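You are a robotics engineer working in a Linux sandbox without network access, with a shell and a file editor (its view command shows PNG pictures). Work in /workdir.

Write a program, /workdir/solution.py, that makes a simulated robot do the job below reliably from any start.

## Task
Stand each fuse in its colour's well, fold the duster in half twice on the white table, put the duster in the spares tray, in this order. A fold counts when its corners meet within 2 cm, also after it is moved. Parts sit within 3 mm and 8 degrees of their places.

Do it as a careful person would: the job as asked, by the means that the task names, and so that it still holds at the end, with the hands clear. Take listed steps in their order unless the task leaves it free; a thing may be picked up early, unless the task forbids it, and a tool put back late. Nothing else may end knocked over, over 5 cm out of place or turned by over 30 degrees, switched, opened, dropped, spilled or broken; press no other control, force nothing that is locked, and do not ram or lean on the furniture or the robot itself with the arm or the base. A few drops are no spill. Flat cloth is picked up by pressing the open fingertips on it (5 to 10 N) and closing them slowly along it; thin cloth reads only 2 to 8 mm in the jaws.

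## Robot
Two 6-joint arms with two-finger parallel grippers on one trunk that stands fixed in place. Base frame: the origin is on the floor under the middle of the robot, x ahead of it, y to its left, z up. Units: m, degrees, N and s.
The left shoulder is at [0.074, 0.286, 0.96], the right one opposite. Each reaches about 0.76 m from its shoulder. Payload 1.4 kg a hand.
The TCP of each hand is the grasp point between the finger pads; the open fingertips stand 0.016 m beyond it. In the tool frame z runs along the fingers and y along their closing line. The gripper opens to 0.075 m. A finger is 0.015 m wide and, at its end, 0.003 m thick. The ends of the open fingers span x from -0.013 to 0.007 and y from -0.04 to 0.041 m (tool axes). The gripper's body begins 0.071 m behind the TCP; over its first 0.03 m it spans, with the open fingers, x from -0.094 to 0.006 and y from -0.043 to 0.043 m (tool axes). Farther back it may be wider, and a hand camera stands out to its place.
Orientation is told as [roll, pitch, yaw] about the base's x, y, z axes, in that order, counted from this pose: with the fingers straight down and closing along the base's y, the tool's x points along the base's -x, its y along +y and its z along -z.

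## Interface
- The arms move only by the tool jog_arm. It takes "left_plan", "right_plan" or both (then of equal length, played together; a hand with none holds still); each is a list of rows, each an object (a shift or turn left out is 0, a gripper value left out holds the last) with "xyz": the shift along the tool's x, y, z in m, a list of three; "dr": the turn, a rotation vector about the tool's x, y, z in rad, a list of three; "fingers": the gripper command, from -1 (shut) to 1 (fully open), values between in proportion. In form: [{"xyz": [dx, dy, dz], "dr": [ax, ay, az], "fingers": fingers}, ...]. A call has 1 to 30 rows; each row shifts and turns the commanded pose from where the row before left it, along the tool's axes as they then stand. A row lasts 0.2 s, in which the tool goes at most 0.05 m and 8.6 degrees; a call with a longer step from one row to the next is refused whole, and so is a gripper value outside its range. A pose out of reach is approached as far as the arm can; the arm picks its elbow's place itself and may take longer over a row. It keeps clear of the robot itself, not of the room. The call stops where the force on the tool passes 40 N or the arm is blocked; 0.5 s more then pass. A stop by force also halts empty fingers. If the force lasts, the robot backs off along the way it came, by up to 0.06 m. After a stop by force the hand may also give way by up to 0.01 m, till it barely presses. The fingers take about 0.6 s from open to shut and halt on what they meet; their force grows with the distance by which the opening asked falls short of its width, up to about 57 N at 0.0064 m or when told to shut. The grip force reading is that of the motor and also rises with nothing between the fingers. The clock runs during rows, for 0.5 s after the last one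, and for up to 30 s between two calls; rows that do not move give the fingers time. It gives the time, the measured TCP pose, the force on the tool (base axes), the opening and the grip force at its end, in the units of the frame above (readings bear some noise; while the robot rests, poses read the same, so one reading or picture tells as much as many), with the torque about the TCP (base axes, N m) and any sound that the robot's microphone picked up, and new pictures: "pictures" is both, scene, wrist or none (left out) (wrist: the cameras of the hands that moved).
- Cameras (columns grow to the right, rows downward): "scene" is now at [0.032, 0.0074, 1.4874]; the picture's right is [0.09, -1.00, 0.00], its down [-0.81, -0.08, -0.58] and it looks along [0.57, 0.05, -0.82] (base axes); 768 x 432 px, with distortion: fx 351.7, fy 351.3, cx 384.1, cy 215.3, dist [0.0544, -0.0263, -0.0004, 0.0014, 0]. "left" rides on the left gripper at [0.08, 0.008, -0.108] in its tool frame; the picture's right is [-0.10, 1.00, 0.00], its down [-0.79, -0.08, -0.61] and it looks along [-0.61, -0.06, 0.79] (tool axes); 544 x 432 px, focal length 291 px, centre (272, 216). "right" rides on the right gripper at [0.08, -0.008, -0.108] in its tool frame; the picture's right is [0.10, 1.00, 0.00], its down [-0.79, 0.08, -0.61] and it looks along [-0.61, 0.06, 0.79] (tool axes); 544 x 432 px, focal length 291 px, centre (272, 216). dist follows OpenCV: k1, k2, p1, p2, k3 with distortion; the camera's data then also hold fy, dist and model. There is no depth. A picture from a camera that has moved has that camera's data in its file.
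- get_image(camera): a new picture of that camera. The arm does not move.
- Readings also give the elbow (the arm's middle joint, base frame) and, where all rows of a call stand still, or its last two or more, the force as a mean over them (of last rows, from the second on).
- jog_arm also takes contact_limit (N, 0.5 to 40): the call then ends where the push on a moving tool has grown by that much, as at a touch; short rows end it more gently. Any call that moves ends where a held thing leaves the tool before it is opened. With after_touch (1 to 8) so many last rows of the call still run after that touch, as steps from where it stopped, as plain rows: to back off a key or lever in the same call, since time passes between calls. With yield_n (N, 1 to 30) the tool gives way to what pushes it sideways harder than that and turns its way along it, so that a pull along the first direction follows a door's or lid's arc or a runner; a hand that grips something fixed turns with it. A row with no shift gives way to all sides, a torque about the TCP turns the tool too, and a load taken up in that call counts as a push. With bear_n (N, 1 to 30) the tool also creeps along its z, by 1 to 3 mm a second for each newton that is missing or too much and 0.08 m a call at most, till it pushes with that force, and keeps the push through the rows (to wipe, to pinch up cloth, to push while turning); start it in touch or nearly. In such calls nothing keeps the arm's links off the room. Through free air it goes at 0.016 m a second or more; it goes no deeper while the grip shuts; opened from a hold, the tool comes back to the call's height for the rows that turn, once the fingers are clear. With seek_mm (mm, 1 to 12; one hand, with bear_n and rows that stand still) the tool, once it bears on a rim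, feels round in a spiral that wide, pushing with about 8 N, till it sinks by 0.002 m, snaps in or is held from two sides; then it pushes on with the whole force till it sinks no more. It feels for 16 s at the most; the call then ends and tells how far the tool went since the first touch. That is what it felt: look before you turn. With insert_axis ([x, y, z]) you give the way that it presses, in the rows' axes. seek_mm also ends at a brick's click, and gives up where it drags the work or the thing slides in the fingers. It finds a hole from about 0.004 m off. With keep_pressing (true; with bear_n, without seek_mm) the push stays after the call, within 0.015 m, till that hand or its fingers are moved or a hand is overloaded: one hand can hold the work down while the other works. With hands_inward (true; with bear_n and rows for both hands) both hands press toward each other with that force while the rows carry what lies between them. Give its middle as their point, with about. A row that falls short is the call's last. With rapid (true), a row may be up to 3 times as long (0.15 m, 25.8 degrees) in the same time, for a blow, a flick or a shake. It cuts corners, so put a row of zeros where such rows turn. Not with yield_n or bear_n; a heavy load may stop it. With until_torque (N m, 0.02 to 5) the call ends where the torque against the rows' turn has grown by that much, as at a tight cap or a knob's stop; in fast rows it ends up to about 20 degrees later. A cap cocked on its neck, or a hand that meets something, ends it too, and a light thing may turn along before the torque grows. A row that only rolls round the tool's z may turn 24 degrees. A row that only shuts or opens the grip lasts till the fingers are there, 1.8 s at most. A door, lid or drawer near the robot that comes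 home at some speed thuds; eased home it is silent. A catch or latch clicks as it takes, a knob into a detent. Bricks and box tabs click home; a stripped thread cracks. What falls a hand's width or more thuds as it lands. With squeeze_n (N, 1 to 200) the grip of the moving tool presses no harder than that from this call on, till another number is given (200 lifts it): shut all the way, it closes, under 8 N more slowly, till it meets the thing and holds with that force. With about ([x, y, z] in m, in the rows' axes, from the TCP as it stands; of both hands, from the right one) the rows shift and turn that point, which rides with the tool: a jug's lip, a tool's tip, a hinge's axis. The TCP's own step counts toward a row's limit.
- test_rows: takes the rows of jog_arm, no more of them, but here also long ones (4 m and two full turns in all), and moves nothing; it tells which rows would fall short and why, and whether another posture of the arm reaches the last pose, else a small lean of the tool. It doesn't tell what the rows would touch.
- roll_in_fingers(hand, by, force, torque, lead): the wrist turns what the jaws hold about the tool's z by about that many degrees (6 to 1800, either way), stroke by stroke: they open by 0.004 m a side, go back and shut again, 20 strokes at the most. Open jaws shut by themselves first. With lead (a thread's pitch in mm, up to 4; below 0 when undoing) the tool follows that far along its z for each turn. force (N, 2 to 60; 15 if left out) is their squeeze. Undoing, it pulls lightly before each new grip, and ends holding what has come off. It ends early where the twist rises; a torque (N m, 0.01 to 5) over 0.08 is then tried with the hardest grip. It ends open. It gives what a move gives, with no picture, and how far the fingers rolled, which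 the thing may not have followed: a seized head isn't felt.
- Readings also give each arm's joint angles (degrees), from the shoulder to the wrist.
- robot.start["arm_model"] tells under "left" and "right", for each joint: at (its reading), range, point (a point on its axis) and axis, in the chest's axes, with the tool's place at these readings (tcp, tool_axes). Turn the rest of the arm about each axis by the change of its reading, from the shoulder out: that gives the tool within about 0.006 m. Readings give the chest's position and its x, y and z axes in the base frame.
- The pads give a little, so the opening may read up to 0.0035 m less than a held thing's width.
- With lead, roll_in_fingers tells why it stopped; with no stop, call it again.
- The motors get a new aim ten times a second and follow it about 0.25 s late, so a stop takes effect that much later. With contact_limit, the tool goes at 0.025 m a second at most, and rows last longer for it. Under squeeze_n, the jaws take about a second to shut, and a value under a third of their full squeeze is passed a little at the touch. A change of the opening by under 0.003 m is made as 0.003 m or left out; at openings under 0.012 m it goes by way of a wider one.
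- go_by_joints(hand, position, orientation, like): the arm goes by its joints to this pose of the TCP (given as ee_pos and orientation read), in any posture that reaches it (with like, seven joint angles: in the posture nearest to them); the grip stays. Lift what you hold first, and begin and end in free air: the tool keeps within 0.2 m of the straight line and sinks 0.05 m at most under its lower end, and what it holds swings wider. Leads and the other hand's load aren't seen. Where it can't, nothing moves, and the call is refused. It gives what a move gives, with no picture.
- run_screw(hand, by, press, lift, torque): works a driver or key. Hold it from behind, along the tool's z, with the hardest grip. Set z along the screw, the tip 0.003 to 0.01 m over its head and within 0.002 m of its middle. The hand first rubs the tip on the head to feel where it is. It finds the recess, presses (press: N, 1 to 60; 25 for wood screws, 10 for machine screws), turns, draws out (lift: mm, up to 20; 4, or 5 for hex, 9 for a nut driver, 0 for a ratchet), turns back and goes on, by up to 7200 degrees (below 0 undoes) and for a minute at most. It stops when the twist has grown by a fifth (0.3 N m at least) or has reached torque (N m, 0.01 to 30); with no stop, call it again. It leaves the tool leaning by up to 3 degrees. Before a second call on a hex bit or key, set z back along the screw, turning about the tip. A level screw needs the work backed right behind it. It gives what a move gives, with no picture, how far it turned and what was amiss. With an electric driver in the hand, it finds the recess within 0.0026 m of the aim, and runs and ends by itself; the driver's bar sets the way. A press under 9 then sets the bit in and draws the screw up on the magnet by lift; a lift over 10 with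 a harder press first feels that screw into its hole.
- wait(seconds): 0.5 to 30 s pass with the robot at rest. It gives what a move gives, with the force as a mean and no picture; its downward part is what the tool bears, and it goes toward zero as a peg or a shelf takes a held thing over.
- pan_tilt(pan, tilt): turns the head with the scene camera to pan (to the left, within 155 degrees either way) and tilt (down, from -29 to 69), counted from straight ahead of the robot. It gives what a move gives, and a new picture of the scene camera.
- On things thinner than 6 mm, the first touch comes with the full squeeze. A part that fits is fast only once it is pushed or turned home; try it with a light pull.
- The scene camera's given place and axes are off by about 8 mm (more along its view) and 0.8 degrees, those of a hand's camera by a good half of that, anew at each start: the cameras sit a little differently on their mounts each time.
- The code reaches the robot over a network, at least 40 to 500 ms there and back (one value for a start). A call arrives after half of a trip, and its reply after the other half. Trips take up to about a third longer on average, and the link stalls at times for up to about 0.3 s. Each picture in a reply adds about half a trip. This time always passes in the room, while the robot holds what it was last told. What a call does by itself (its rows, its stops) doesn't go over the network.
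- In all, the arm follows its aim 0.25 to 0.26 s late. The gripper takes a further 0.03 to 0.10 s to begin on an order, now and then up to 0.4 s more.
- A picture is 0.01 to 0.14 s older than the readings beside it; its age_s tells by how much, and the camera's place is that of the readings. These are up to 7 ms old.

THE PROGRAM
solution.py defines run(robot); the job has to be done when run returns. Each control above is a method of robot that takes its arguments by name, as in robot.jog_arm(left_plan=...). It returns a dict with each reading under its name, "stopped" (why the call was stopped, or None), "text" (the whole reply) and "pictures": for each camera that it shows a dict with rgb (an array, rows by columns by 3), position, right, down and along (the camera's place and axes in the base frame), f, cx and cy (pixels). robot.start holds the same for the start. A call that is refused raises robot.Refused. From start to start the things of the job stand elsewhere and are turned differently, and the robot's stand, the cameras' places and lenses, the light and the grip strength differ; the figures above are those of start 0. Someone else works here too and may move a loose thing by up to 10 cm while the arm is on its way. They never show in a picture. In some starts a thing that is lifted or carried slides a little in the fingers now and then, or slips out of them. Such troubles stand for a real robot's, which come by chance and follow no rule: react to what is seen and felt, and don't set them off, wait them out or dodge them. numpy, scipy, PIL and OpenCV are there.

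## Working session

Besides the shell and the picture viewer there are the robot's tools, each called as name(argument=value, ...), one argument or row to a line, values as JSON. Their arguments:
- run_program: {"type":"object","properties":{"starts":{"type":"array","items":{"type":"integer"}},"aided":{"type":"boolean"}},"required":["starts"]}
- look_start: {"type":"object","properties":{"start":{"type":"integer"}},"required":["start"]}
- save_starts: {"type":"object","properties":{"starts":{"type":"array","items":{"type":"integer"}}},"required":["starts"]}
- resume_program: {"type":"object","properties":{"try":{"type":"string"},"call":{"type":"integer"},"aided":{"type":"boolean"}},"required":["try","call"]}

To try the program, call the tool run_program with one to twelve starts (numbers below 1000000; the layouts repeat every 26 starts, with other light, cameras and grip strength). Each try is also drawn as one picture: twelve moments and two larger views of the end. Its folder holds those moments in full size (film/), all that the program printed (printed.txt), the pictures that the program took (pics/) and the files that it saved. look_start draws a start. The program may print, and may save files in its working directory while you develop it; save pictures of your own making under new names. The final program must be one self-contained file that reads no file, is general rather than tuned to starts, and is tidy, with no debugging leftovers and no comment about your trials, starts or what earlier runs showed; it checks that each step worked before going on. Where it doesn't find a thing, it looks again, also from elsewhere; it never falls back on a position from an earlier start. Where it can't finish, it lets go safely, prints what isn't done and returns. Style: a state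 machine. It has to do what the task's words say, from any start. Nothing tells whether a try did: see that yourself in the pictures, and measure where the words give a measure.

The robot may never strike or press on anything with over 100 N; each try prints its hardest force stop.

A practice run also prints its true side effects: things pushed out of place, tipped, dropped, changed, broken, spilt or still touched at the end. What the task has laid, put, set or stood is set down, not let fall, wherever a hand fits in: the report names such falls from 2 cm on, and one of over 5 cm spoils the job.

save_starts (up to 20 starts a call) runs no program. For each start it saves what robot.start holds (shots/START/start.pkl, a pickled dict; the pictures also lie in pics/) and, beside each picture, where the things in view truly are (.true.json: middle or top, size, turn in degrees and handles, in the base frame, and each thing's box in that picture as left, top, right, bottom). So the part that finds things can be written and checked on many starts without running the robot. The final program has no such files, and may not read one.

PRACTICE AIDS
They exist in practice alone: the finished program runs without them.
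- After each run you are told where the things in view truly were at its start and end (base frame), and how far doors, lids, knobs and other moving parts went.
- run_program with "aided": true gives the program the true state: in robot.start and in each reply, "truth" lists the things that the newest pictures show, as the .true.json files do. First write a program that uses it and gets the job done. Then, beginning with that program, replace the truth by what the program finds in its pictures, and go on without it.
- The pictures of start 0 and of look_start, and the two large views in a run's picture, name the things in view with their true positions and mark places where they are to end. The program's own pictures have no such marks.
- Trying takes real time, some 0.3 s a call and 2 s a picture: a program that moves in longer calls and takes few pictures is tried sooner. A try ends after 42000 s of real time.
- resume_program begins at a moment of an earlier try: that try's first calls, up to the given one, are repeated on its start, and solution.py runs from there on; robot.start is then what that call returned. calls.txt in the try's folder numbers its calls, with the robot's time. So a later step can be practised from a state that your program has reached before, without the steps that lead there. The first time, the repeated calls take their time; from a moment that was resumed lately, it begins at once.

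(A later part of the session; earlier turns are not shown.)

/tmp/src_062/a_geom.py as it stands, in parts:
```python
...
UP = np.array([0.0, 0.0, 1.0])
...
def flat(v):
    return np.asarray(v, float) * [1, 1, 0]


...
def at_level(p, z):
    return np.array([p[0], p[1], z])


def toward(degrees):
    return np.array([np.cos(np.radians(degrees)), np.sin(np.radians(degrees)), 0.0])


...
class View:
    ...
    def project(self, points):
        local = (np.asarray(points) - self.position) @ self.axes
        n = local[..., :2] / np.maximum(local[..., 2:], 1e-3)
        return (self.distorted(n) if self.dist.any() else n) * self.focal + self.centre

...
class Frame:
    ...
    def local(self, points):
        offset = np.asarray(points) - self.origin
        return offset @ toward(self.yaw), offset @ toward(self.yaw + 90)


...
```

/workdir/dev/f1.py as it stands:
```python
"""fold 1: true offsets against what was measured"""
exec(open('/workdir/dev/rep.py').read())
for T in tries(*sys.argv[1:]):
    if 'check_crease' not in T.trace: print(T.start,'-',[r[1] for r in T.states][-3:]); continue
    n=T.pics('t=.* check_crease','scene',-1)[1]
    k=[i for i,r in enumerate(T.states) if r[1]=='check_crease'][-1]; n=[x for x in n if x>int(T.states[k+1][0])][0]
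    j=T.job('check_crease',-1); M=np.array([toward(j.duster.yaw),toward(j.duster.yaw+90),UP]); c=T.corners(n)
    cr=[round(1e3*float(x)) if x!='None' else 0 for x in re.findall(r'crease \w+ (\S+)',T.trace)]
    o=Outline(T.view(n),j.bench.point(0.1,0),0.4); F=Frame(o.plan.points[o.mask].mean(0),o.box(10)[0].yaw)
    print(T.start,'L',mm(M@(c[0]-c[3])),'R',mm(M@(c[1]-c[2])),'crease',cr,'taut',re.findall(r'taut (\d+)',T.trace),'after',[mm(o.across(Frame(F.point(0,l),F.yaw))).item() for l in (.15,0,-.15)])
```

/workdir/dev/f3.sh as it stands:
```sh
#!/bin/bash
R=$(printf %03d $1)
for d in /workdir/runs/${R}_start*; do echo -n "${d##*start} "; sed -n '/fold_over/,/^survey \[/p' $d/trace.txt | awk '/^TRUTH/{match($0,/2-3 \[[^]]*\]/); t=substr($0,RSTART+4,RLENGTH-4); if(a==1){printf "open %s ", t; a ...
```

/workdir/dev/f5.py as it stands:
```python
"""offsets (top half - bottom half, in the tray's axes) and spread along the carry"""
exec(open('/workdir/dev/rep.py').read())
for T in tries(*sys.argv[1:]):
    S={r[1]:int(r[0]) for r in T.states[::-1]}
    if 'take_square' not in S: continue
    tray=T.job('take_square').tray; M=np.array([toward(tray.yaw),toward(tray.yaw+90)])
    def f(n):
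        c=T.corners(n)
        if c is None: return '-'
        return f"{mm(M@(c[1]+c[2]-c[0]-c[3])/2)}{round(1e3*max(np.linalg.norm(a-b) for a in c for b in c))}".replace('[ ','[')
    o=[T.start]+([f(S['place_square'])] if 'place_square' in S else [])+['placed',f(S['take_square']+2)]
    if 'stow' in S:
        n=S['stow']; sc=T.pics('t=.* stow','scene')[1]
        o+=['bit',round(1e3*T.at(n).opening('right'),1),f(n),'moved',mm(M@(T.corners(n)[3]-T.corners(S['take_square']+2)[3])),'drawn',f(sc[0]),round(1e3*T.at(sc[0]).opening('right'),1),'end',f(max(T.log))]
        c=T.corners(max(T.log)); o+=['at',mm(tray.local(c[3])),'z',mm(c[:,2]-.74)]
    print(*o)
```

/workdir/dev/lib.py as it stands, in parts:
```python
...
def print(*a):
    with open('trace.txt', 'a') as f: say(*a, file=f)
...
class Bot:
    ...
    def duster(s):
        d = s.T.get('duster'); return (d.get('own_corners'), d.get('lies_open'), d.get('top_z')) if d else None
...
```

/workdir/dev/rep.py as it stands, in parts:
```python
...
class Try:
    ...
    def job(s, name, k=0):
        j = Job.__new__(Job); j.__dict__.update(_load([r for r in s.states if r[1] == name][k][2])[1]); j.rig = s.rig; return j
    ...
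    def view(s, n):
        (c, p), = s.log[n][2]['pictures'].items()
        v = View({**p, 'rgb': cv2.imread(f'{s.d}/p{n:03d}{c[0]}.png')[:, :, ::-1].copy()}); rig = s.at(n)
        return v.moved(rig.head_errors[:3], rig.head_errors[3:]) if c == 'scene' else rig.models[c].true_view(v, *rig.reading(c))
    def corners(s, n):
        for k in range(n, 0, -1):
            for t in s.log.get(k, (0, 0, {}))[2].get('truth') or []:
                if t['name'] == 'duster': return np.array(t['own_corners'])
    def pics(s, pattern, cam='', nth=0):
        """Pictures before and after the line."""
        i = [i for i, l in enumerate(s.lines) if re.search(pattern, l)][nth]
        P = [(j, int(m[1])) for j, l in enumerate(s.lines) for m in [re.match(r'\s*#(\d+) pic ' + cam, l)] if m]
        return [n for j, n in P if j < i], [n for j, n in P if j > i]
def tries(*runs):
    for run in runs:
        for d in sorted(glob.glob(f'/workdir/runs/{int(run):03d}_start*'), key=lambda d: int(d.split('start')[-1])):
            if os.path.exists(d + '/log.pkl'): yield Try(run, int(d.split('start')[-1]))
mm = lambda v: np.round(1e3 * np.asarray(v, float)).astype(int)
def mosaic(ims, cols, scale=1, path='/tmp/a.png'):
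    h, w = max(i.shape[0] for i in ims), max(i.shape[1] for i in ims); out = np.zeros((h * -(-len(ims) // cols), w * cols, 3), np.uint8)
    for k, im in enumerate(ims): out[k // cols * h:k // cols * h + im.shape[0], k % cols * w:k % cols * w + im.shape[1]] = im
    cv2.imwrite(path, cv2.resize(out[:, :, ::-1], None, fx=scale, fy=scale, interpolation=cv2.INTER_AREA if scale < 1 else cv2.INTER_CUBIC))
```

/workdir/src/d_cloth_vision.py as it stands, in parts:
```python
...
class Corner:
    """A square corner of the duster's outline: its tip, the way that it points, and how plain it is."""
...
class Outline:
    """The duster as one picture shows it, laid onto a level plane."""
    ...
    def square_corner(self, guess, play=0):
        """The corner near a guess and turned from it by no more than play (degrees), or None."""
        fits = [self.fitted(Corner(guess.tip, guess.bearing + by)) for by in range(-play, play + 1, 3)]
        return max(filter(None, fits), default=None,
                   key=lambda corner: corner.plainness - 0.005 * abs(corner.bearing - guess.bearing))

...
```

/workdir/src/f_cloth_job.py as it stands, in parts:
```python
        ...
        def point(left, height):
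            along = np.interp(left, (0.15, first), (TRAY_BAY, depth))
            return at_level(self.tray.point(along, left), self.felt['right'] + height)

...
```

run_program(
  starts=[391,394,396,399,402,408,419,421,424,427,430,435],
  aided=true,
)

```text
start 391: the program ran to its end; ended at 336 s after 169 calls; force stops 0; side effects: none; picture: runs/063_start391/film.png
truly, at the start (base frame, m): green spare fuse middle [0.306, -0.33, 0.769], turned -76.0 degrees; red spare fuse middle [0.301, -0.127, 0.769], turned -52.0 degrees; blue spare fuse middle [0.342, -0.467, 0.769], turned -68.0 degrees; yellow spare fuse middle [0.304, -0.233, 0.769], turned -93.0 degrees; white spare fuse middle [0.323, -0.42, 0.769], turned -92.0 degrees; duster middle [0.469, 0.184, 0.762], its own corners [[0.407, 0.269, 0.741], [0.392, 0.139, 0.768], [0.453, 0.082, 0.741], [0.573, 0.306, 0.741]], 29% lying open; white table top [0.533, -0.021, 0.74], turned -81.0 degrees; spares tray top [0.574, -0.318, 0.744], turned -81.0 degrees; spares tray middle [0.544, -0.323, 0.755], turned -81.0 degrees
truly, at the end (base frame, m): green spare fuse middle [0.306, -0.33, 0.769], turned -76.0 degrees; red spare fuse middle [0.301, -0.127, 0.769], turned -52.0 degrees; blue spare fuse middle [0.342, -0.467, 0.769], turned -68.0 degrees; yellow spare fuse middle [0.304, -0.233, 0.769], turned -93.0 degrees; white spare fuse middle [0.323, -0.42, 0.769], turned -92.0 degrees; duster middle [0.57, -0.326, 0.749], its own corners [[0.485, -0.239, 0.748], [0.487, -0.236, 0.749], [0.484, -0.239, 0.756], [0.485, -0.238, 0.747]], 25% lying open; white table top [0.533, -0.021, 0.74], turned -81.0 degrees; spares tray top [0.574, -0.318, 0.744], turned -81.0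 degrees; spares tray middle [0.544, -0.323, 0.755], turned -81.0 degrees
The job is done.

start 394: the program ran to its end; ended at 299 s after 168 calls; force stops 0; side effects: none; picture: runs/063_start394/film.png
truly, at the start (base frame, m): green spare fuse middle [0.323, -0.283, 0.769], turned -110.0 degrees; red spare fuse middle [0.284, -0.19, 0.769], turned -66.0 degrees; blue spare fuse middle [0.373, -0.461, 0.769], turned -56.0 degrees; yellow spare fuse middle [0.292, -0.111, 0.769], turned -104.0 degrees; white spare fuse middle [0.33, -0.337, 0.769], turned -80.0 degrees; duster middle [0.428, 0.215, 0.762], its own corners [[0.36, 0.296, 0.741], [0.353, 0.166, 0.768], [0.418, 0.112, 0.741], [0.524, 0.343, 0.741]], 29% lying open; white table top [0.504, 0.014, 0.74], turned -78.0 degrees; spares tray top [0.563, -0.28, 0.744], turned -78.0 degrees; spares tray middle [0.532, -0.286, 0.755], turned -78.0 degrees
truly, at the end (base frame, m): green spare fuse middle [0.323, -0.283, 0.769], turned -110.0 degrees; red spare fuse middle [0.284, -0.19, 0.769], turned -66.0 degrees; blue spare fuse middle [0.373, -0.461, 0.769], turned -56.0 degrees; yellow spare fuse middle [0.292, -0.111, 0.769], turned -104.0 degrees; white spare fuse middle [0.33, -0.337, 0.769], turned -80.0 degrees; duster middle [0.556, -0.277, 0.749], its own corners [[0.462, -0.207, 0.751], [0.457, -0.204, 0.753], [0.456, -0.205, 0.754], [0.459, -0.209, 0.751]], 25% lying open; white table top [0.504, 0.014, 0.74], turned -78.0 degrees; spares tray top [0.563, -0.28, 0.744], turned -78.0 degrees; spares tray middle [0.532, -0.286, 0.755], turned -78.0 degrees
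The job is done.

start 396: the program ran to its end; ended at 399 s after 185 calls; force stops 0; side effects: none; picture: runs/063_start396/film.png
truly, at the start (base frame, m): green spare fuse middle [0.244, -0.33, 0.769], turned -75.0 degrees; red spare fuse middle [0.279, -0.18, 0.769], turned -113.0 degrees; blue spare fuse middle [0.249, -0.452, 0.769], turned -67.0 degrees; yellow spare fuse middle [0.251, -0.22, 0.769], turned -80.0 degrees; white spare fuse middle [0.25, -0.405, 0.769], turned -85.0 degrees; duster middle [0.451, 0.155, 0.762], its own corners [[0.396, 0.244, 0.741], [0.37, 0.117, 0.768], [0.426, 0.054, 0.741], [0.565, 0.267, 0.741]], 29% lying open; white table top [0.497, -0.055, 0.74], turned -86.0 degrees; spares tray top [0.511, -0.355, 0.744], turned -86.0 degrees; spares tray middle [0.48, -0.357, 0.755], turned -86.0 degrees
truly, at the end (base frame, m): green spare fuse middle [0.244, -0.33, 0.769], turned -75.0 degrees; red spare fuse middle [0.279, -0.18, 0.769], turned -113.0 degrees; blue spare fuse middle [0.249, -0.452, 0.769], turned -67.0 degrees; yellow spare fuse middle [0.251, -0.22, 0.769], turned -80.0 degrees; white spare fuse middle [0.25, -0.405, 0.769], turned -85.0 degrees; duster middle [0.506, -0.358, 0.753], its own corners [[0.394, -0.312, 0.745], [0.414, -0.28, 0.746], [0.411, -0.288, 0.749], [0.414, -0.286, 0.745]], 24% lying open; white table top [0.497, -0.055, 0.74], turned -86.0 degrees; spares tray top [0.511, -0.355, 0.744], turned -86.0 degrees; spares tray middle [0.48, -0.357, 0.755], turned -86.0 degrees
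The job is done.

start 399: the program ran to its end; ended at 344 s after 180 calls; force stops 0; side effects: none; picture: runs/063_start399/film.png
truly, at the start (base frame, m): green spare fuse middle [0.271, -0.331, 0.769], turned -81.0 degrees; red spare fuse middle [0.283, -0.128, 0.769], turned -116.0 degrees; blue spare fuse middle [0.303, -0.453, 0.769], turned -103.0 degrees; yellow spare fuse middle [0.26, -0.198, 0.769], turned -113.0 degrees; white spare fuse middle [0.3, -0.408, 0.769], turned -74.0 degrees; duster middle [0.437, 0.182, 0.762], its own corners [[0.376, 0.267, 0.741], [0.359, 0.138, 0.768], [0.42, 0.08, 0.741], [0.542, 0.303, 0.741]], 29% lying open; white table top [0.5, -0.024, 0.74], turned -82.0 degrees; spares tray top [0.538, -0.321, 0.744], turned -82.0 degrees; spares tray middle [0.507, -0.326, 0.755], turned -82.0 degrees
truly, at the end (base frame, m): green spare fuse middle [0.271, -0.331, 0.769], turned -81.0 degrees; red spare fuse middle [0.283, -0.128, 0.769], turned -116.0 degrees; blue spare fuse middle [0.303, -0.453, 0.769], turned -103.0 degrees; yellow spare fuse middle [0.26, -0.198, 0.769], turned -113.0 degrees; white spare fuse middle [0.3, -0.408, 0.769], turned -74.0 degrees; duster middle [0.535, -0.31, 0.75], its own corners [[0.449, -0.23, 0.746], [0.441, -0.227, 0.745], [0.422, -0.245, 0.747], [0.452, -0.228, 0.745]], 27% lying open; white table top [0.5, -0.024, 0.74], turned -82.0 degrees; spares tray top [0.538, -0.321, 0.744], turned -82.0 degrees; spares tray middle [0.507, -0.326, 0.755], turned -82.0 degrees
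The job is done.

start 402: the program ran to its end; ended at 354 s after 175 calls; force stops 0; side effects: none; picture: runs/063_start402/film.png
truly, at the start (base frame, m): green spare fuse middle [0.278, -0.248, 0.769], turned -93.0 degrees; red spare fuse middle [0.289, -0.133, 0.769], turned -97.0 degrees; blue spare fuse middle [0.327, -0.425, 0.769], turned -71.0 degrees; yellow spare fuse middle [0.294, -0.201, 0.769], turned -89.0 degrees; white spare fuse middle [0.289, -0.311, 0.769], turned -88.0 degrees; duster middle [0.431, 0.251, 0.762], its own corners [[0.367, 0.334, 0.741], [0.355, 0.205, 0.768], [0.417, 0.148, 0.741], [0.533, 0.374, 0.741]], 29% lying open; white table top [0.499, 0.047, 0.74], turned -80.0 degrees; spares tray top [0.545, -0.249, 0.744], turned -80.0 degrees; spares tray middle [0.514, -0.254, 0.755], turned -80.0 degrees
truly, at the end (base frame, m): green spare fuse middle [0.278, -0.248, 0.769], turned -93.0 degrees; red spare fuse middle [0.289, -0.133, 0.769], turned -97.0 degrees; blue spare fuse middle [0.327, -0.425, 0.769], turned -71.0 degrees; yellow spare fuse middle [0.294, -0.201, 0.769], turned -89.0 degrees; white spare fuse middle [0.289, -0.311, 0.769], turned -88.0 degrees; duster middle [0.543, -0.251, 0.75], its own corners [[0.462, -0.158, 0.75], [0.455, -0.17, 0.748], [0.45, -0.18, 0.751], [0.463, -0.156, 0.749]], 26% lying open; white table top [0.499, 0.047, 0.74], turned -80.0 degrees; spares tray top [0.545, -0.249, 0.744], turned -80.0 degrees; spares tray middle [0.514, -0.254, 0.755], turned -80.0 degrees
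The job is done.

start 408: the program ran to its end; ended at 338 s after 169 calls; force stops 0; side effects: none; picture: runs/063_start408/film.png
truly, at the start (base frame, m): green spare fuse middle [0.299, -0.283, 0.769], turned -80.0 degrees; red spare fuse middle [0.252, -0.119, 0.769], turned -88.0 degrees; blue spare fuse middle [0.326, -0.393, 0.769], turned -78.0 degrees; yellow spare fuse middle [0.278, -0.201, 0.769], turned -99.0 degrees; white spare fuse middle [0.311, -0.342, 0.769], turned -83.0 degrees; duster middle [0.422, 0.238, 0.762], its own corners [[0.356, 0.319, 0.741], [0.347, 0.189, 0.768], [0.411, 0.135, 0.741], [0.52, 0.364, 0.741]], 29% lying open; white table top [0.496, 0.036, 0.74], turned -79.0 degrees; spares tray top [0.551, -0.259, 0.744], turned -79.0 degrees; spares tray middle [0.521, -0.265, 0.755], turned -79.0 degrees
truly, at the end (base frame, m): green spare fuse middle [0.299, -0.283, 0.769], turned -80.0 degrees; red spare fuse middle [0.252, -0.119, 0.769], turned -88.0 degrees; blue spare fuse middle [0.326, -0.393, 0.769], turned -78.0 degrees; yellow spare fuse middle [0.278, -0.201, 0.769], turned -99.0 degrees; white spare fuse middle [0.311, -0.342, 0.769], turned -83.0 degrees; duster middle [0.547, -0.264, 0.749], its own corners [[0.451, -0.191, 0.746], [0.448, -0.187, 0.747], [0.446, -0.191, 0.755], [0.449, -0.193, 0.745]], 25% lying open; white table top [0.496, 0.036, 0.74], turned -79.0 degrees; spares tray top [0.551, -0.259, 0.744], turned -79.0 degrees; spares tray middle [0.521, -0.265, 0.755], turned -79.0 degrees
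The job is done.

start 419: the program ran to its end; ended at 306 s after 167 calls; force stops 0; side effects: none; picture: runs/063_start419/film.png
truly, at the start (base frame, m): green spare fuse middle [0.298, -0.284, 0.769], turned -94.0 degrees; red spare fuse middle [0.269, -0.168, 0.769], turned -86.0 degrees; blue spare fuse middle [0.311, -0.423, 0.769], turned -100.0 degrees; yellow spare fuse middle [0.285, -0.218, 0.769], turned -92.0 degrees; white spare fuse middle [0.3, -0.333, 0.769], turned -75.0 degrees; duster middle [0.479, 0.199, 0.762], its own corners [[0.423, 0.288, 0.741], [0.398, 0.16, 0.768], [0.455, 0.098, 0.741], [0.592, 0.312, 0.741]], 29% lying open; white table top [0.527, -0.01, 0.74], turned -86.0 degrees; spares tray top [0.545, -0.31, 0.744], turned -86.0 degrees; spares tray middle [0.514, -0.312, 0.755], turned -86.0 degrees
truly, at the end (base frame, m): green spare fuse middle [0.298, -0.284, 0.769], turned -94.0 degrees; red spare fuse middle [0.269, -0.168, 0.769], turned -86.0 degrees; blue spare fuse middle [0.311, -0.423, 0.769], turned -100.0 degrees; yellow spare fuse middle [0.285, -0.218, 0.769], turned -92.0 degrees; white spare fuse middle [0.3, -0.333, 0.769], turned -75.0 degrees; duster middle [0.538, -0.322, 0.75], its own corners [[0.441, -0.253, 0.747], [0.444, -0.237, 0.745], [0.441, -0.238, 0.746], [0.444, -0.258, 0.745]], 26% lying open; white table top [0.527, -0.01, 0.74], turned -86.0 degrees; spares tray top [0.545, -0.31, 0.744], turned -86.0 degrees; spares tray middle [0.514, -0.312, 0.755], turned -86.0 degrees
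The job is done.

start 421: the program ran to its end; ended at 308 s after 171 calls; force stops 0; side effects: none; picture: runs/063_start421/film.png
truly, at the start (base frame, m): green spare fuse middle [0.278, -0.343, 0.769], turned -86.0 degrees; red spare fuse middle [0.401, -0.155, 0.769], turned -119.0 degrees; blue spare fuse middle [0.302, -0.462, 0.769], turned -82.0 degrees; yellow spare fuse middle [0.286, -0.249, 0.769], turned -69.0 degrees; white spare fuse middle [0.277, -0.414, 0.769], turned -82.0 degrees; duster middle [0.454, 0.16, 0.762], its own corners [[0.396, 0.248, 0.741], [0.374, 0.119, 0.768], [0.433, 0.059, 0.741], [0.563, 0.277, 0.741]], 29% lying open; white table top [0.508, -0.047, 0.74], turned -84.0 degrees; spares tray top [0.534, -0.346, 0.744], turned -84.0 degrees; spares tray middle [0.504, -0.349, 0.755], turned -84.0 degrees
truly, at the end (base frame, m): green spare fuse middle [0.278, -0.343, 0.769], turned -86.0 degrees; red spare fuse middle [0.401, -0.155, 0.769], turned -119.0 degrees; blue spare fuse middle [0.302, -0.462, 0.769], turned -82.0 degrees; yellow spare fuse middle [0.286, -0.249, 0.769], turned -69.0 degrees; white spare fuse middle [0.277, -0.414, 0.769], turned -82.0 degrees; duster middle [0.53, -0.353, 0.75], its own corners [[0.442, -0.273, 0.746], [0.438, -0.261, 0.746], [0.436, -0.267, 0.752], [0.448, -0.271, 0.745]], 26% lying open; white table top [0.508, -0.047, 0.74], turned -84.0 degrees; spares tray top [0.534, -0.346, 0.744], turned -84.0 degrees; spares tray middle [0.504, -0.35, 0.755], turned -84.0 degrees
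The job is done.

start 424: the program ran to its end; ended at 340 s after 189 calls; force stops 0; side effects: none; picture: runs/063_start424/film.png
truly, at the start (base frame, m): green spare fuse middle [0.317, -0.218, 0.769], turned -60.0 degrees; red spare fuse middle [0.285, -0.092, 0.769], turned -85.0 degrees; blue spare fuse middle [0.364, -0.336, 0.769], turned -61.0 degrees; yellow spare fuse middle [0.292, -0.139, 0.769], turned -83.0 degrees; white spare fuse middle [0.337, -0.283, 0.769], turned -91.0 degrees; duster middle [0.402, 0.316, 0.762], its own corners [[0.329, 0.391, 0.741], [0.331, 0.261, 0.768], [0.4, 0.212, 0.741], [0.488, 0.45, 0.741]], 29% lying open; white table top [0.493, 0.121, 0.74], turned -74.0 degrees; spares tray top [0.575, -0.167, 0.744], turned -74.0 degrees; spares tray middle [0.545, -0.176, 0.755], turned -74.0 degrees
truly, at the end (base frame, m): green spare fuse middle [0.317, -0.218, 0.769], turned -60.0 degrees; red spare fuse middle [0.285, -0.092, 0.769], turned -85.0 degrees; blue spare fuse middle [0.364, -0.336, 0.769], turned -61.0 degrees; yellow spare fuse middle [0.292, -0.139, 0.769], turned -83.0 degrees; white spare fuse middle [0.337, -0.283, 0.769], turned -91.0 degrees; duster middle [0.571, -0.177, 0.749], its own corners [[0.475, -0.104, 0.746], [0.47, -0.103, 0.748], [0.47, -0.108, 0.753], [0.475, -0.107, 0.745]], 26% lying open; white table top [0.493, 0.121, 0.74], turned -74.0 degrees; spares tray top [0.575, -0.167, 0.744], turned -74.0 degrees; spares tray middle [0.545, -0.176, 0.755], turned -74.0 degrees
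The job is done.

start 427: the program ran to its end; ended at 354 s after 169 calls; force stops 0; side effects: none; picture: runs/063_start427/film.png
truly, at the start (base frame, m): green spare fuse middle [0.34, -0.308, 0.769], turned -90.0 degrees; red spare fuse middle [0.375, -0.114, 0.769], turned -90.0 degrees; blue spare fuse middle [0.396, -0.472, 0.769], turned -76.0 degrees; yellow spare fuse middle [0.33, -0.229, 0.769], turned -88.0 degrees; white spare fuse middle [0.348, -0.383, 0.769], turned -77.0 degrees; duster middle [0.446, 0.207, 0.762], its own corners [[0.376, 0.285, 0.741], [0.373, 0.155, 0.768], [0.44, 0.104, 0.741], [0.538, 0.338, 0.741]], 29% lying open; white table top [0.529, 0.009, 0.74], turned -76.0 degrees; spares tray top [0.597, -0.283, 0.744], turned -76.0 degrees; spares tray middle [0.567, -0.291, 0.755], turned -76.0 degrees
truly, at the end (base frame, m): green spare fuse middle [0.34, -0.308, 0.769], turned -90.0 degrees; red spare fuse middle [0.375, -0.114, 0.769], turned -90.0 degrees; blue spare fuse middle [0.396, -0.472, 0.769], turned -76.0 degrees; yellow spare fuse middle [0.33, -0.229, 0.769], turned -88.0 degrees; white spare fuse middle [0.348, -0.383, 0.769], turned -77.0 degrees; duster middle [0.596, -0.298, 0.75], its own corners [[0.515, -0.212, 0.747], [0.508, -0.207, 0.747], [0.509, -0.206, 0.749], [0.515, -0.211, 0.745]], 25% lying open; white table top [0.529, 0.009, 0.74], turned -76.0 degrees; spares tray top [0.597, -0.283, 0.744], turned -76.0 degrees; spares tray middle [0.567, -0.291, 0.755], turned -76.0 degrees
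The job is done.

start 430: the program ran to its end; ended at 340 s after 174 calls; force stops 0; side effects: none; picture: runs/063_start430/film.png
truly, at the start (base frame, m): green spare fuse middle [0.334, -0.312, 0.769], turned -83.0 degrees; red spare fuse middle [0.346, -0.11, 0.769], turned -68.0 degrees; blue spare fuse middle [0.347, -0.473, 0.769], turned -62.0 degrees; yellow spare fuse middle [0.302, -0.183, 0.769], turned -58.0 degrees; white spare fuse middle [0.328, -0.248, 0.769], turned -64.0 degrees; duster middle [0.449, 0.201, 0.762], its own corners [[0.383, 0.283, 0.741], [0.373, 0.154, 0.768], [0.437, 0.098, 0.741], [0.548, 0.327, 0.741]], 29% lying open; white table top [0.521, -0.001, 0.74], turned -79.0 degrees; spares tray top [0.574, -0.296, 0.744], turned -79.0 degrees; spares tray middle [0.543, -0.302, 0.755], turned -79.0 degrees
truly, at the end (base frame, m): green spare fuse middle [0.334, -0.312, 0.769], turned -83.0 degrees; red spare fuse middle [0.346, -0.11, 0.769], turned -68.0 degrees; blue spare fuse middle [0.347, -0.473, 0.769], turned -62.0 degrees; yellow spare fuse middle [0.302, -0.183, 0.769], turned -58.0 degrees; white spare fuse middle [0.328, -0.248, 0.769], turned -64.0 degrees; duster middle [0.571, -0.308, 0.749], its own corners [[0.485, -0.226, 0.749], [0.476, -0.228, 0.749], [0.475, -0.227, 0.751], [0.482, -0.229, 0.748]], 25% lying open; white table top [0.521, -0.001, 0.74], turned -79.0 degrees; spares tray top [0.574, -0.296, 0.744], turned -79.0 degrees; spares tray middle [0.543, -0.302, 0.755], turned -79.0 degrees
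The job is done.

start 435: the program ran to its end; ended at 283 s after 166 calls; force stops 0; side effects: none; picture: runs/063_start435/film.png
truly, at the start (base frame, m): green spare fuse middle [0.291, -0.306, 0.769], turned -87.0 degrees; red spare fuse middle [0.353, -0.138, 0.769], turned -96.0 degrees; blue spare fuse middle [0.422, -0.507, 0.769], turned -84.0 degrees; yellow spare fuse middle [0.283, -0.181, 0.769], turned -100.0 degrees; white spare fuse middle [0.318, -0.396, 0.769], turned -75.0 degrees; duster middle [0.466, 0.178, 0.762], its own corners [[0.407, 0.265, 0.741], [0.388, 0.136, 0.768], [0.448, 0.077, 0.741], [0.573, 0.297, 0.741]], 29% lying open; white table top [0.525, -0.028, 0.74], turned -83.0 degrees; spares tray top [0.558, -0.326, 0.744], turned -83.0 degrees; spares tray middle [0.527, -0.33, 0.755], turned -83.0 degrees
truly, at the end (base frame, m): green spare fuse middle [0.291, -0.306, 0.769], turned -87.0 degrees; red spare fuse middle [0.353, -0.138, 0.769], turned -96.0 degrees; blue spare fuse middle [0.422, -0.507, 0.769], turned -84.0 degrees; yellow spare fuse middle [0.283, -0.181, 0.769], turned -100.0 degrees; white spare fuse middle [0.318, -0.396, 0.769], turned -75.0 degrees; duster middle [0.562, -0.329, 0.749], its own corners [[0.474, -0.242, 0.747], [0.479, -0.24, 0.747], [0.476, -0.241, 0.755], [0.475, -0.243, 0.745]], 26% lying open; white table top [0.525, -0.028, 0.74], turned -83.0 degrees; spares tray top [0.558, -0.326, 0.744], turned -83.0 degrees; spares tray middle [0.527, -0.33, 0.755], turned -83.0 degrees
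The job is done.
```

```bash
cd /workdir && python dev/f1.py 63; dev/f3.sh 63; python dev/f5.py 63
```

```text
391 landed [1 -13 40] alone [7 -7 39] open [1 -3 30] end [-2 1 5]
394 landed [3 1 39] alone [5 8 39] open [0 7 33] end [-10 12 6]
396 landed [25 -14 30] alone [31 -12 30] open [24 -6 28] end [11 -5 12]
399 landed [4 -13 46] alone [12 -21 46] open [9 -14 43] end [-12 -9 7]
402 landed [2 -14 40] alone [8 -10 40] open [4 0 35] end [-3 6 7]
408 landed [10 -11 48] alone [10 -11 48] open [10 0 45] end [2 9 10]
419 landed [10 -10 49] alone [14 -6 49] open [7 0 43] end [-1 7 4]
421 landed [-3 -21 45] alone [-3 -22 45] open [-8 -3 43] end [-14 8 7]
424 landed [4 -11 51] alone [6 -9 51] open [4 -2 46] end [-5 6 5]
427 landed [4 2 35] alone [-2 0 35] open [-9 -1 27] end [-9 -1 3]
430 landed [-2 -7 36] alone [2 -5 36] open [-2 0 29] end [-4 3 3]
435 landed [6 -13 46] alone [14 -8 46] open [9 -5 42] end [1 -1 5]
391 [1 -2]5 placed [0 -1]6 bit 5.4 [0 0]7 moved [-1  1] drawn [0 0]9 5.4 end [1 1]9 at [80 93] z [ 8  9 16  7]
394 [-8  9]17 placed [-5 11]17 bit 3.5 [-4 10]12 moved [-6  4] drawn [-4  3]7 3.5 end [-3  4]7 at [76 90] z [11 13 14 11]
396 [17  2]31 placed [16 11]37 bit 4.8 [17 15]39 moved [-1  0] drawn [10 14]37 4.4 end [9 14]38 at [64 66] z [5 6 9 5]
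399 [-10  -3]17 placed [-12   1]18 bit 2.8 [-12   1]18 moved [-4 -1] drawn [-21  -3]35 2.8 end [-20  -5]35 at [ 92 107] z [6 5 7 5]
402 [-1  7]10 placed [1 6]10 bit 8.5 [-1  6]10 moved [-2  0] drawn [-12  -6]23 3.4 end [-13 -16]27 at [105  99] z [10  8 11  9]
408 [0 8]13 placed [1 9]14 bit 4.3 [1 9]13 moved [0 0] drawn [-2  4]11 4.0 end [-2  4]11 at [72 79] z [ 6  7 15  5]
419 [2 0]9 placed [2 3]11 bit 13.1 [1 4]12 moved [0 0] drawn [1 17]20 13.1 end [1 18]21 at [61 60] z [7 5 6 5]
421 [-9 11]18 placed [-7 13]18 bit 3.7 [-8 13]19 moved [0 3] drawn [-7  7]14 3.7 end [-7  9]14 at [82 82] z [ 6  6 12  5]
424 [-3  4]9 placed [-2  5]10 bit 6.0 [-3  5]10 moved [0 1] drawn [-5  0]10 6.0 end [-5  1]9 at [79 82] z [ 6  8 13  5]
427 [-7 -3]9 placed [-7 -2]10 bit 3.6 [-8 -1]10 moved [-2  2] drawn [-6  4]9 3.6 end [-5  6]9 at [107  97] z [7 7 9 5]
430 [-6  0]9 placed [-6  1]10 bit 5.7 [-7  2]9 moved [0 1] drawn [-8  0]11 5.5 end [-8  2]10 at [87 70] z [ 9  9 11  8]
435 [5 -2]9 placed [4 -1]9 bit 4.2 [3 -1]8 moved [1 1] drawn [3 1]10 4.2 end [3 2]10 at [65 95] z [ 7  7 15  5]Traceback (most recent call last):
  File "/workdir/dev/f1.py", line 10, in <module>
    print(T.start,'L',mm(M@(c[0]-c[3])),'R',mm(M@(c[1]-c[2])),'crease',cr,'taut',re.findall(r'taut (\d+)',T.trace),'after',[mm(o.across(Frame(F.point(0,l),F.yaw))).item() for l in (.15,0,-.15)])
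                                                                                                                               ~~~~~~~~^^^^^^^^^^^^^^^^^^^^^^^^^^^
TypeError: Outline.across() missing 1 required positional argument: 'bearing'
```

```bash
cd /workdir && cp -r src /tmp/src_063 && sed -i 's/o.across(Frame(F.point(0,l),F.yaw))/o.across(F.point(0,l),F.yaw)/' dev/f1.py && python dev/f1.py 63; grep -h "stack\|near " runs/063_*/trace.txt | cut -c1-70 | paste - -; grep -c '!' runs/063_*/trace.txt | tr '\n' ' ' | sed 's/runs.063_start//g; s/.trace.txt//g'; python dev/at.py 63 take_square 1,2,3,4 4 0.55 - 419 430 402
```

```text
391 L [-2  3  5] R [ 9  8 16] crease [177, 188, 186] taut ['340'] after [185, 188, 188]
394 L [11 -4 15] R [ 6  8 13] crease [181, 189, 189] taut ['338'] after [181, 191, 191]
396 L [-2 -9 12] R [ 2  0 10] crease [171, 196, 178, 182, 184, 183] taut ['340', '344'] after [177, 192, 189]
399 L [-4 -4 10] R [ 8  5 12] crease [178, 189, 178, 195, 186, 189] taut ['335', '335'] after [190, 187, 188]
402 L [-2  5  4] R [6 2 7] crease [178, 190, 186] taut ['344'] after [186, 187, 188]
408 L [ 8  2 12] R [6 5 9] crease [180, 186, 186] taut ['345'] after [185, 187, 186]
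419 L [ 1  6 17] R [7 6 9] crease [178, 189, 189] taut ['339'] after [189, 191, 191]
421 L [-9 -2 14] R [6 0 9] crease [195, 185, 194] taut ['350'] after [194, 192, 188]
424 L [3 6 0] R [5 3 9] crease [177, 199, 186, 183, 192, 186] taut ['341', '340'] after [190, 187, 188]
427 L [-2  3 19] R [ 7  4 12] crease [182, 186, 188] taut ['335'] after [184, 190, 189]
430 L [ 7 10 -2] R [ 0 10 10] crease [176, 182, 185] taut ['344'] after [188, 188, 189]
435 L [-3  2  4] R [0 7 6] crease [184, 183, 192] taut ['352'] after [192, 193, 192]
   stack [0.3987 0.1559 0.7408] 10.23 (0.03848, -0.2601) rel tips [[-2	   near (-0.007762, -0.04) 
   stack [0.3954 0.1555 0.7456] 13.32 (0.03213, -0.2683) rel tips [[-2	   near (-0.0004101, -0.04) 
   stack [0.3633 0.132 0.7462] 23.95 (0.0173, -0.258) rel tips [[-2 -1	   near (0.00822, -0.04) 
   stack [0.3827 0.1469 0.7447] 16 (0.03291, -0.26) rel tips [[-7 3 28	   near (-0.00478, -0.04) 
   stack [0.3948 0.1606 0.7455] 9.678 (0.03885, -0.2666) rel tips [[-1	   near (-0.004875, -0.04) 
   stack [0.3934 0.152 0.7458] 11 (0.03323, -0.2614) rel tips [[-22 -5	   near (-0.006777, -0.04) 
   stack [0.3951 0.1653 0.7472] 10.07 (0.04213, -0.2687) rel tips [[-2	   near (-0.003092, -0.04) 
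   stack [0.3917 0.1601 0.7475] 11.8 (0.03618, -0.265) rel tips [[-19 	   near (-0.003179, -0.04) 
   stack [0.3903 0.1986 0.741] 12.74 (0.0357, -0.2612) rel tips [[-23 	   near (-0.003786, -0.04) 
   stack [0.3986 0.171 0.7386] 9.369 (0.0392, -0.2762) rel tips [[-14 	   near (-0.004553, -0.04) 
   stack [0.3928 0.1583 0.7422] 9.694 (0.04202, -0.2693) rel tips [[-1	   near (-0.007376, -0.04) 
   stack [0.3997 0.1544 0.7414] 12.95 (0.02781, -0.2665) rel tips [[-4	   near (0.001661, -0.04) 
391:1 394:1 396:0 399:0 402:1 408:0 419:0 421:0 424:0 427:1 430:1 435:2 (714, 1688, 3)
```

View /tmp/a.png

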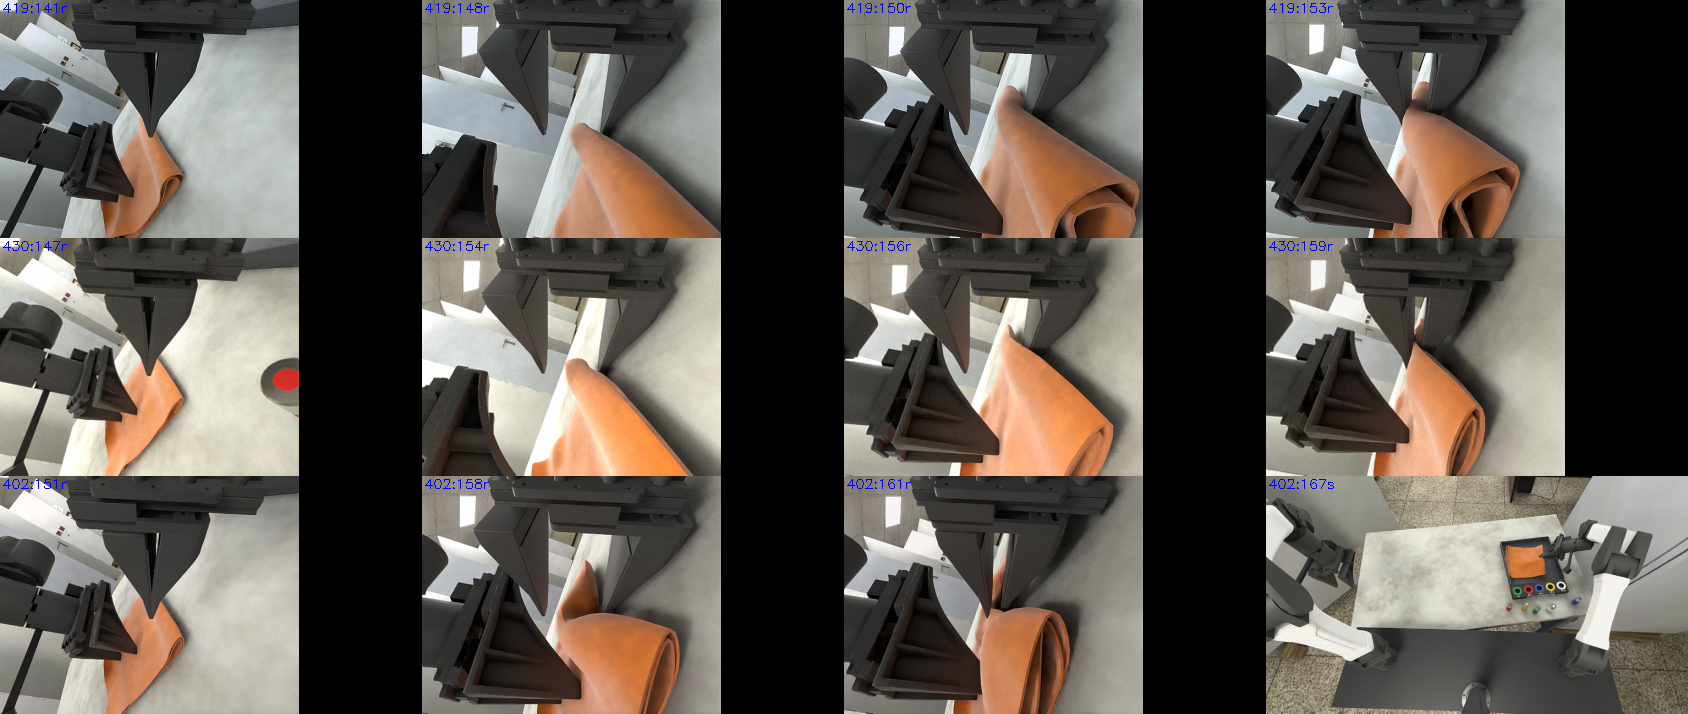

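```bash
cd /workdir && for s in 391 394 402 427 430 435; do awk -v s=$s '/^#[0-9]+ t=/{st=$3} /!/{print s, st, substr($0,1,210)}' runs/063_start$s/trace.txt; done; sed -n '/place_strip/,/place_square/p' runs/063_start396/trace.txt | grep "TRUTH\|t=\|corner\|closed" | cut -c1-150; cat > /tmp/q.py <<'E'
exec(open('/workdir/dev/rep.py').read())
ims=[]
T=Try(63,396); j=T.job('fold_over')
b,a=T.pics('t=.* place_strip','scene')
for k in b[-1:]+a[:4]:
    v=T.view(k); x,y=v.project(j.place.point(0.07,0.14)).astype(int); ims.append(v.rgb[y-90:y+90,x-130:x+130])
T=Try(63,421)
for k in T.pics('t=.* fold_over','scene')[1][1:2]:
    v=T.view(k); x,y=v.project(j.place.point(0.07,0.14)).astype(int); ims.append(v.rgb[y-90:y+90,x-130:x+130])
mosaic(ims,3,1.8)
E
python /tmp/q.py
```

```text
391 pinch_heap   #40 ! stopped in row 5 (right hand): the held thing left the tool; the commanded pose is now the measured one
394 pinch_heap   #40 ! stopped in row 7 (right hand): the held thing left the tool; the commanded pose is now the measured one
402 pinch_heap   #40 ! stopped in row 6 (right hand): the held thing left the tool; the commanded pose is now the measured one
427 fold_over   #121 ! right hand out of reach, approached as far as the arm can: row 1 (row 1: the arm would meet the other arm; short by 0.008 m and 0.0 degrees)
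430 fold_over   #125 ! left hand out of reach, approached as far as the arm can: row 4 (row 4: the arm would meet the other arm; short by 0.005 m and 1.0 degrees)
435 pinch_heap   #38 ! stopped in row 3 (right hand): the held thing left the tool; the commanded pose is now the measured one
435 lay_half   #60 ! right hand out of reach, approached as far as the arm can: row 6 (row 6: joint 4 at its end (1 is at the shoulder); short by 0.01 m and 0.0 degrees)
#96 t=215 place_strip
  corner left ([320.3 369.7 743.1], [-18 1 0], 0, 0.8359)
  corner right ([294.7 -8.6 743.5], [-5 -7 0], 3, 0.9299)
TRUTH [[334 352 13] [307 -10 11] [304 -10 1] [336 361 1]] top 22 | 0-3 [-4 -8 12] 1-2 [3 -1 10] 2-3 [-127 -350 0] spread 372
TRUTH [[308 430 7] [401 77 10] [399 76 1] [314 441 1]] top 22 | 0-3 [-9 -9 6] 1-2 [2 0 9] 2-3 [-12 -375 0] spread 375
TRUTH [[307 430 8] [399 77 11] [397 76 1] [312 440 1]] top 22 | 0-3 [-7 -8 7] 1-2 [2 0 10] 2-3 [-12 -374 0] spread 374
#107 t=244 raise_end
  corner left ([556.8 134.4 747.1], [-2 8 0], 0, 0.9676)
  corner right ([387.5 82.6 745.5], [3 3 0], 0, 0.8484)
TRUTH [[307 417 7] [424 71 10] [429 73 1] [313 428 1]] top 28 | 0-3 [-9 -9 6] 1-2 [-5 -1 9] 2-3 [20 -373 0] spread 374
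   closed {left: (6.4, 10, [-1 -11 -0])}
TRUTH [[307 417 7] [439 81 10] [443 82 1] [313 428 1]] top 30 | 0-3 [-9 -9 6] 1-2 [-4 0 9] 2-3 [36 -368 0] spread 370
#119 t=269 take_corners
TRUTH [[307 417 7] [436 84 16] [443 85 1] [313 428 1]] top 31 | 0-3 [-9 -9 6] 1-2 [-7 1 15] 2-3 [37 -365 0] spread 367
TRUTH [[307 417 7] [439 85 20] [438 86 8] [313 428 1]] top 30 | 0-3 [-9 -9 6] 1-2 [1 -1 12] 2-3 [32 -363 7] spread 366
TRUTH [[307 417 7] [439 84 19] [438 86 8] [313 428 1]] top 30 | 0-3 [-9 -9 6] 1-2 [0 -2 11] 2-3 [32 -363 7] spread 367
TRUTH [[307 417 7] [434 83 16] [435 88 13] [313 428 1]] top 30 | 0-3 [-9 -9 6] 1-2 [-2 -5 3] 2-3 [30 -360 12] spread 366
   closed {right: (2.4, 0)}  rel tips [[2 -37 5] [4 -33 2]]
#133 t=288 fold_over
TRUTH [[372 112 8] [485 -108 175] [488 -108 172] [376 124 1]] top 175 | 0-3 [-7 -11 7] 1-2 [-3 1 3] 2-3 [48 -253 171] spread 310
TRUTH [[371 115 8] [418 66 110] [422 68 109] [376 127 1]] top 114 | 0-3 [-8 -10 7] 1-2 [-4 -1 1] 2-3 [29 -69 108] spread 132
TRUTH [[371 115 8] [418 66 111] [422 68 109] [376 127 1]] top 114 | 0-3 [-8 -10 7] 1-2 [-4 -1 2] 2-3 [29 -69 108] spread 133
TRUTH [[364 112 16] [401 116 44] [405 119 42] [376 127 1]] top 56 | 0-3 [-15 -11 15] 1-2 [-5 -2 2] 2-3 [26 -15 41] spread 51
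TRUTH [[361 113 8] [401 117 30] [405 120 28] [375 128 1]] top 43 | 0-3 [-17 -11 7] 1-2 [-5 -2 2] 2-3 [27 -15 27] spread 49
TRUTH [[361 113 7] [400 120 33] [403 122 31] [375 129 1]] top 44 | 0-3 [-18 -12 6] 1-2 [-3 -1 2] 2-3 [25 -14 30] spread 49
TRUTH [[361 114 7] [400 120 33] [403 122 31] [376 130 1]] top 50 | 0-3 [-19 -12 6] 1-2 [-3 -1 2] 2-3 [24 -15 30] spread 49
TRUTH [[358 106 8] [400 120 33] [403 122 31] [370 126 1]] top 51 | 0-3 [-17 -16 7] 1-2 [-3 -1 2] 2-3 [31 -12 30] spread 53
TRUTH [[358 106 8] [393 118 31] [395 126 29] [370 126 1]] top 49 | 0-3 [-17 -16 7] 1-2 [-4 -7 2] 2-3 [24 -6 28] spread 47
TRUTH [[358 105 11] [379 114 8] [382 124 13] [370 126 1]] top 43 | 0-3 [-17 -17 10] 1-2 [-5 -9 -5] 2-3 [11 -5 12] spread 31
#150 t=321 survey_duster
#153 t=331 place_square
```

View /tmp/a.png

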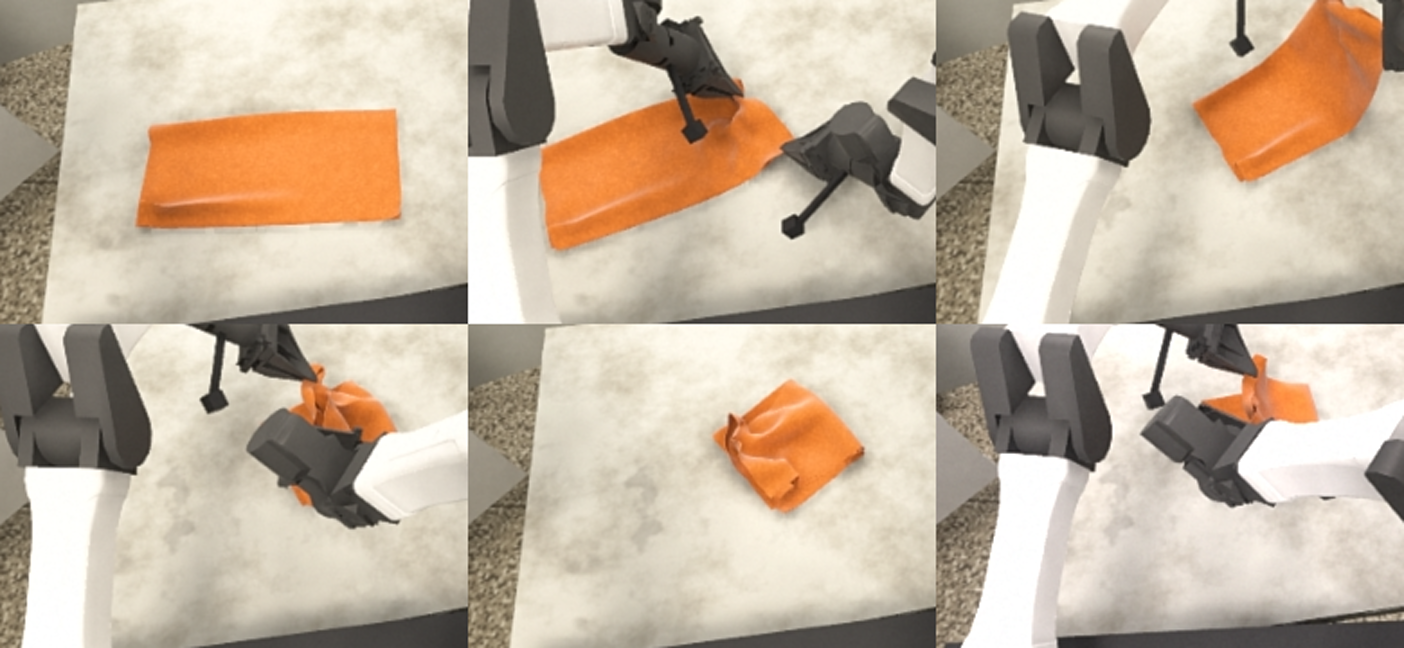

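```bash
cd /workdir && cat > /tmp/q.py <<'E'
exec(open('/workdir/dev/rep.py').read())
M=np.array([toward(15),toward(105),UP]); R=[]
for T in tries(62,63):
    S={r[1]:int(r[0]) for r in T.states[::-1]}
    j=T.job('take_corners'); a=T.pics('t=.* raise_end','right')[1]
    c0,c1=T.corners(a[0]),T.corners(a[1])
    g=Corner(at_level(j.duster.point(0.015,0.003),j.felt['right']+0.004),15-135)
    o=Outline(T.view(a[1]),g.tip,0.12,0.001); k=o.square_corner(g,12)
    near=o.edge[np.linalg.norm(flat(o.edge-g.tip),axis=1)<0.05]; tip=near[np.argmax(near@toward(15-150))]
    ne=T.pics('landed','scene')[1][0]; E=T.corners(ne); sq=T.job('place_square').duster; fin=sq.local((E[1]+E[2])/2)[0]-sq.local((E[0]+E[3])/2)[0]
    print(T.start,'true shift',mm(M@(c1[2]-c0[2])),mm(M@(c1[1]-c0[1])),'fit',k and mm(j.duster.local(k.tip)),'tip',mm(j.duster.local(tip)),'fin depth',mm(fin))
E
python /tmp/q.py
```

```text
365 true shift [16 -3  1] [19 -3  2] fit [18 -5] tip [19 -6] fin depth 6
367 true shift [ 23 -10   0] [ 22 -10  -3] fit [ 21 -11] tip [ 22 -13] fin depth 3
368 true shift [ 20 -10   2] [20 -5  1] fit [ 19 -11] tip [ 20 -12] fin depth 4
369 true shift [20 -6  2] [23 -8  2] fit [21 -8] tip [20  3] fin depth 10
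370 true shift [16 -6  0] [19 -6 -1] fit [16 -6] tip [16 -9] fin depth 3
372 true shift [12 -4  1] [13 -3  3] fit [14 -6] tip [19 -4] fin depth 9
373 true shift [ 37 -11   0] [29 12 34] fit [ 34 -13] tip [ 36 -15] fin depth 99
375 true shift [19 -7  0] [19 -6  0] fit [21 -9] tip [19  6] fin depth -14
376 true shift [17 -7  0] [20 -6  1] fit [18 -8] tip [18 -8] fin depth 10
378 true shift [24 -8  0] [24 -8 -4] fit [ 20 -10] tip [ 21 -12] fin depth -1
382 true shift [ 20 -11   0] [21 -8  3] fit [ 20 -10] tip [ 19 -12] fin depth 15
383 true shift [27 -8  0] [27 -7 -1] fit [23 -8] tip [ 24 -10] fin depth 6
391 true shift [14 -6  1] [16 -5  3] fit [14 -7] tip [15 -8] fin depth 0
394 true shift [17 -9  0] [20 -9  1] fit [ 17 -11] tip [ 18 -12] fin depth -5
396 true shift [46 -6  0] [40 -6 -1] fit [39 -7] tip [46 -6] fin depth 16
399 true shift [23 -8  0] [24 -7  5] fit [ 21 -12] tip [ 20 -12] fin depth -10
402 true shift [16 -6  0] [16 -3  5] fit [17 -7] tip [17 -9] fin depth 0
408 true shift [15 -8  0] [17 -7  0] fit [15 -9] tip [ 15 -11] fin depth 0
419 true shift [15 -7  3] [16 -5  4] fit [17 -8] tip [19 -9] fin depth 2
421 true shift [16 -5  0] [18 -3  0] fit [16 -5] tip [17 -7] fin depth -8
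424 true shift [16 -5  0] [20 -4  1] fit [18 -7] tip [18 -6] fin depth -3
427 true shift [17 -6  0] [17 -5 -1] fit [16 -7] tip [17 -9] fin depth -7
430 true shift [18 -7  0] [20 -9 -1] fit [18 -9] tip [ 18 -10] fin depth -6
435 true shift [18 -6  1] [24 -3  6] fit [19 -6] tip [19 -8] fin depth 4
```

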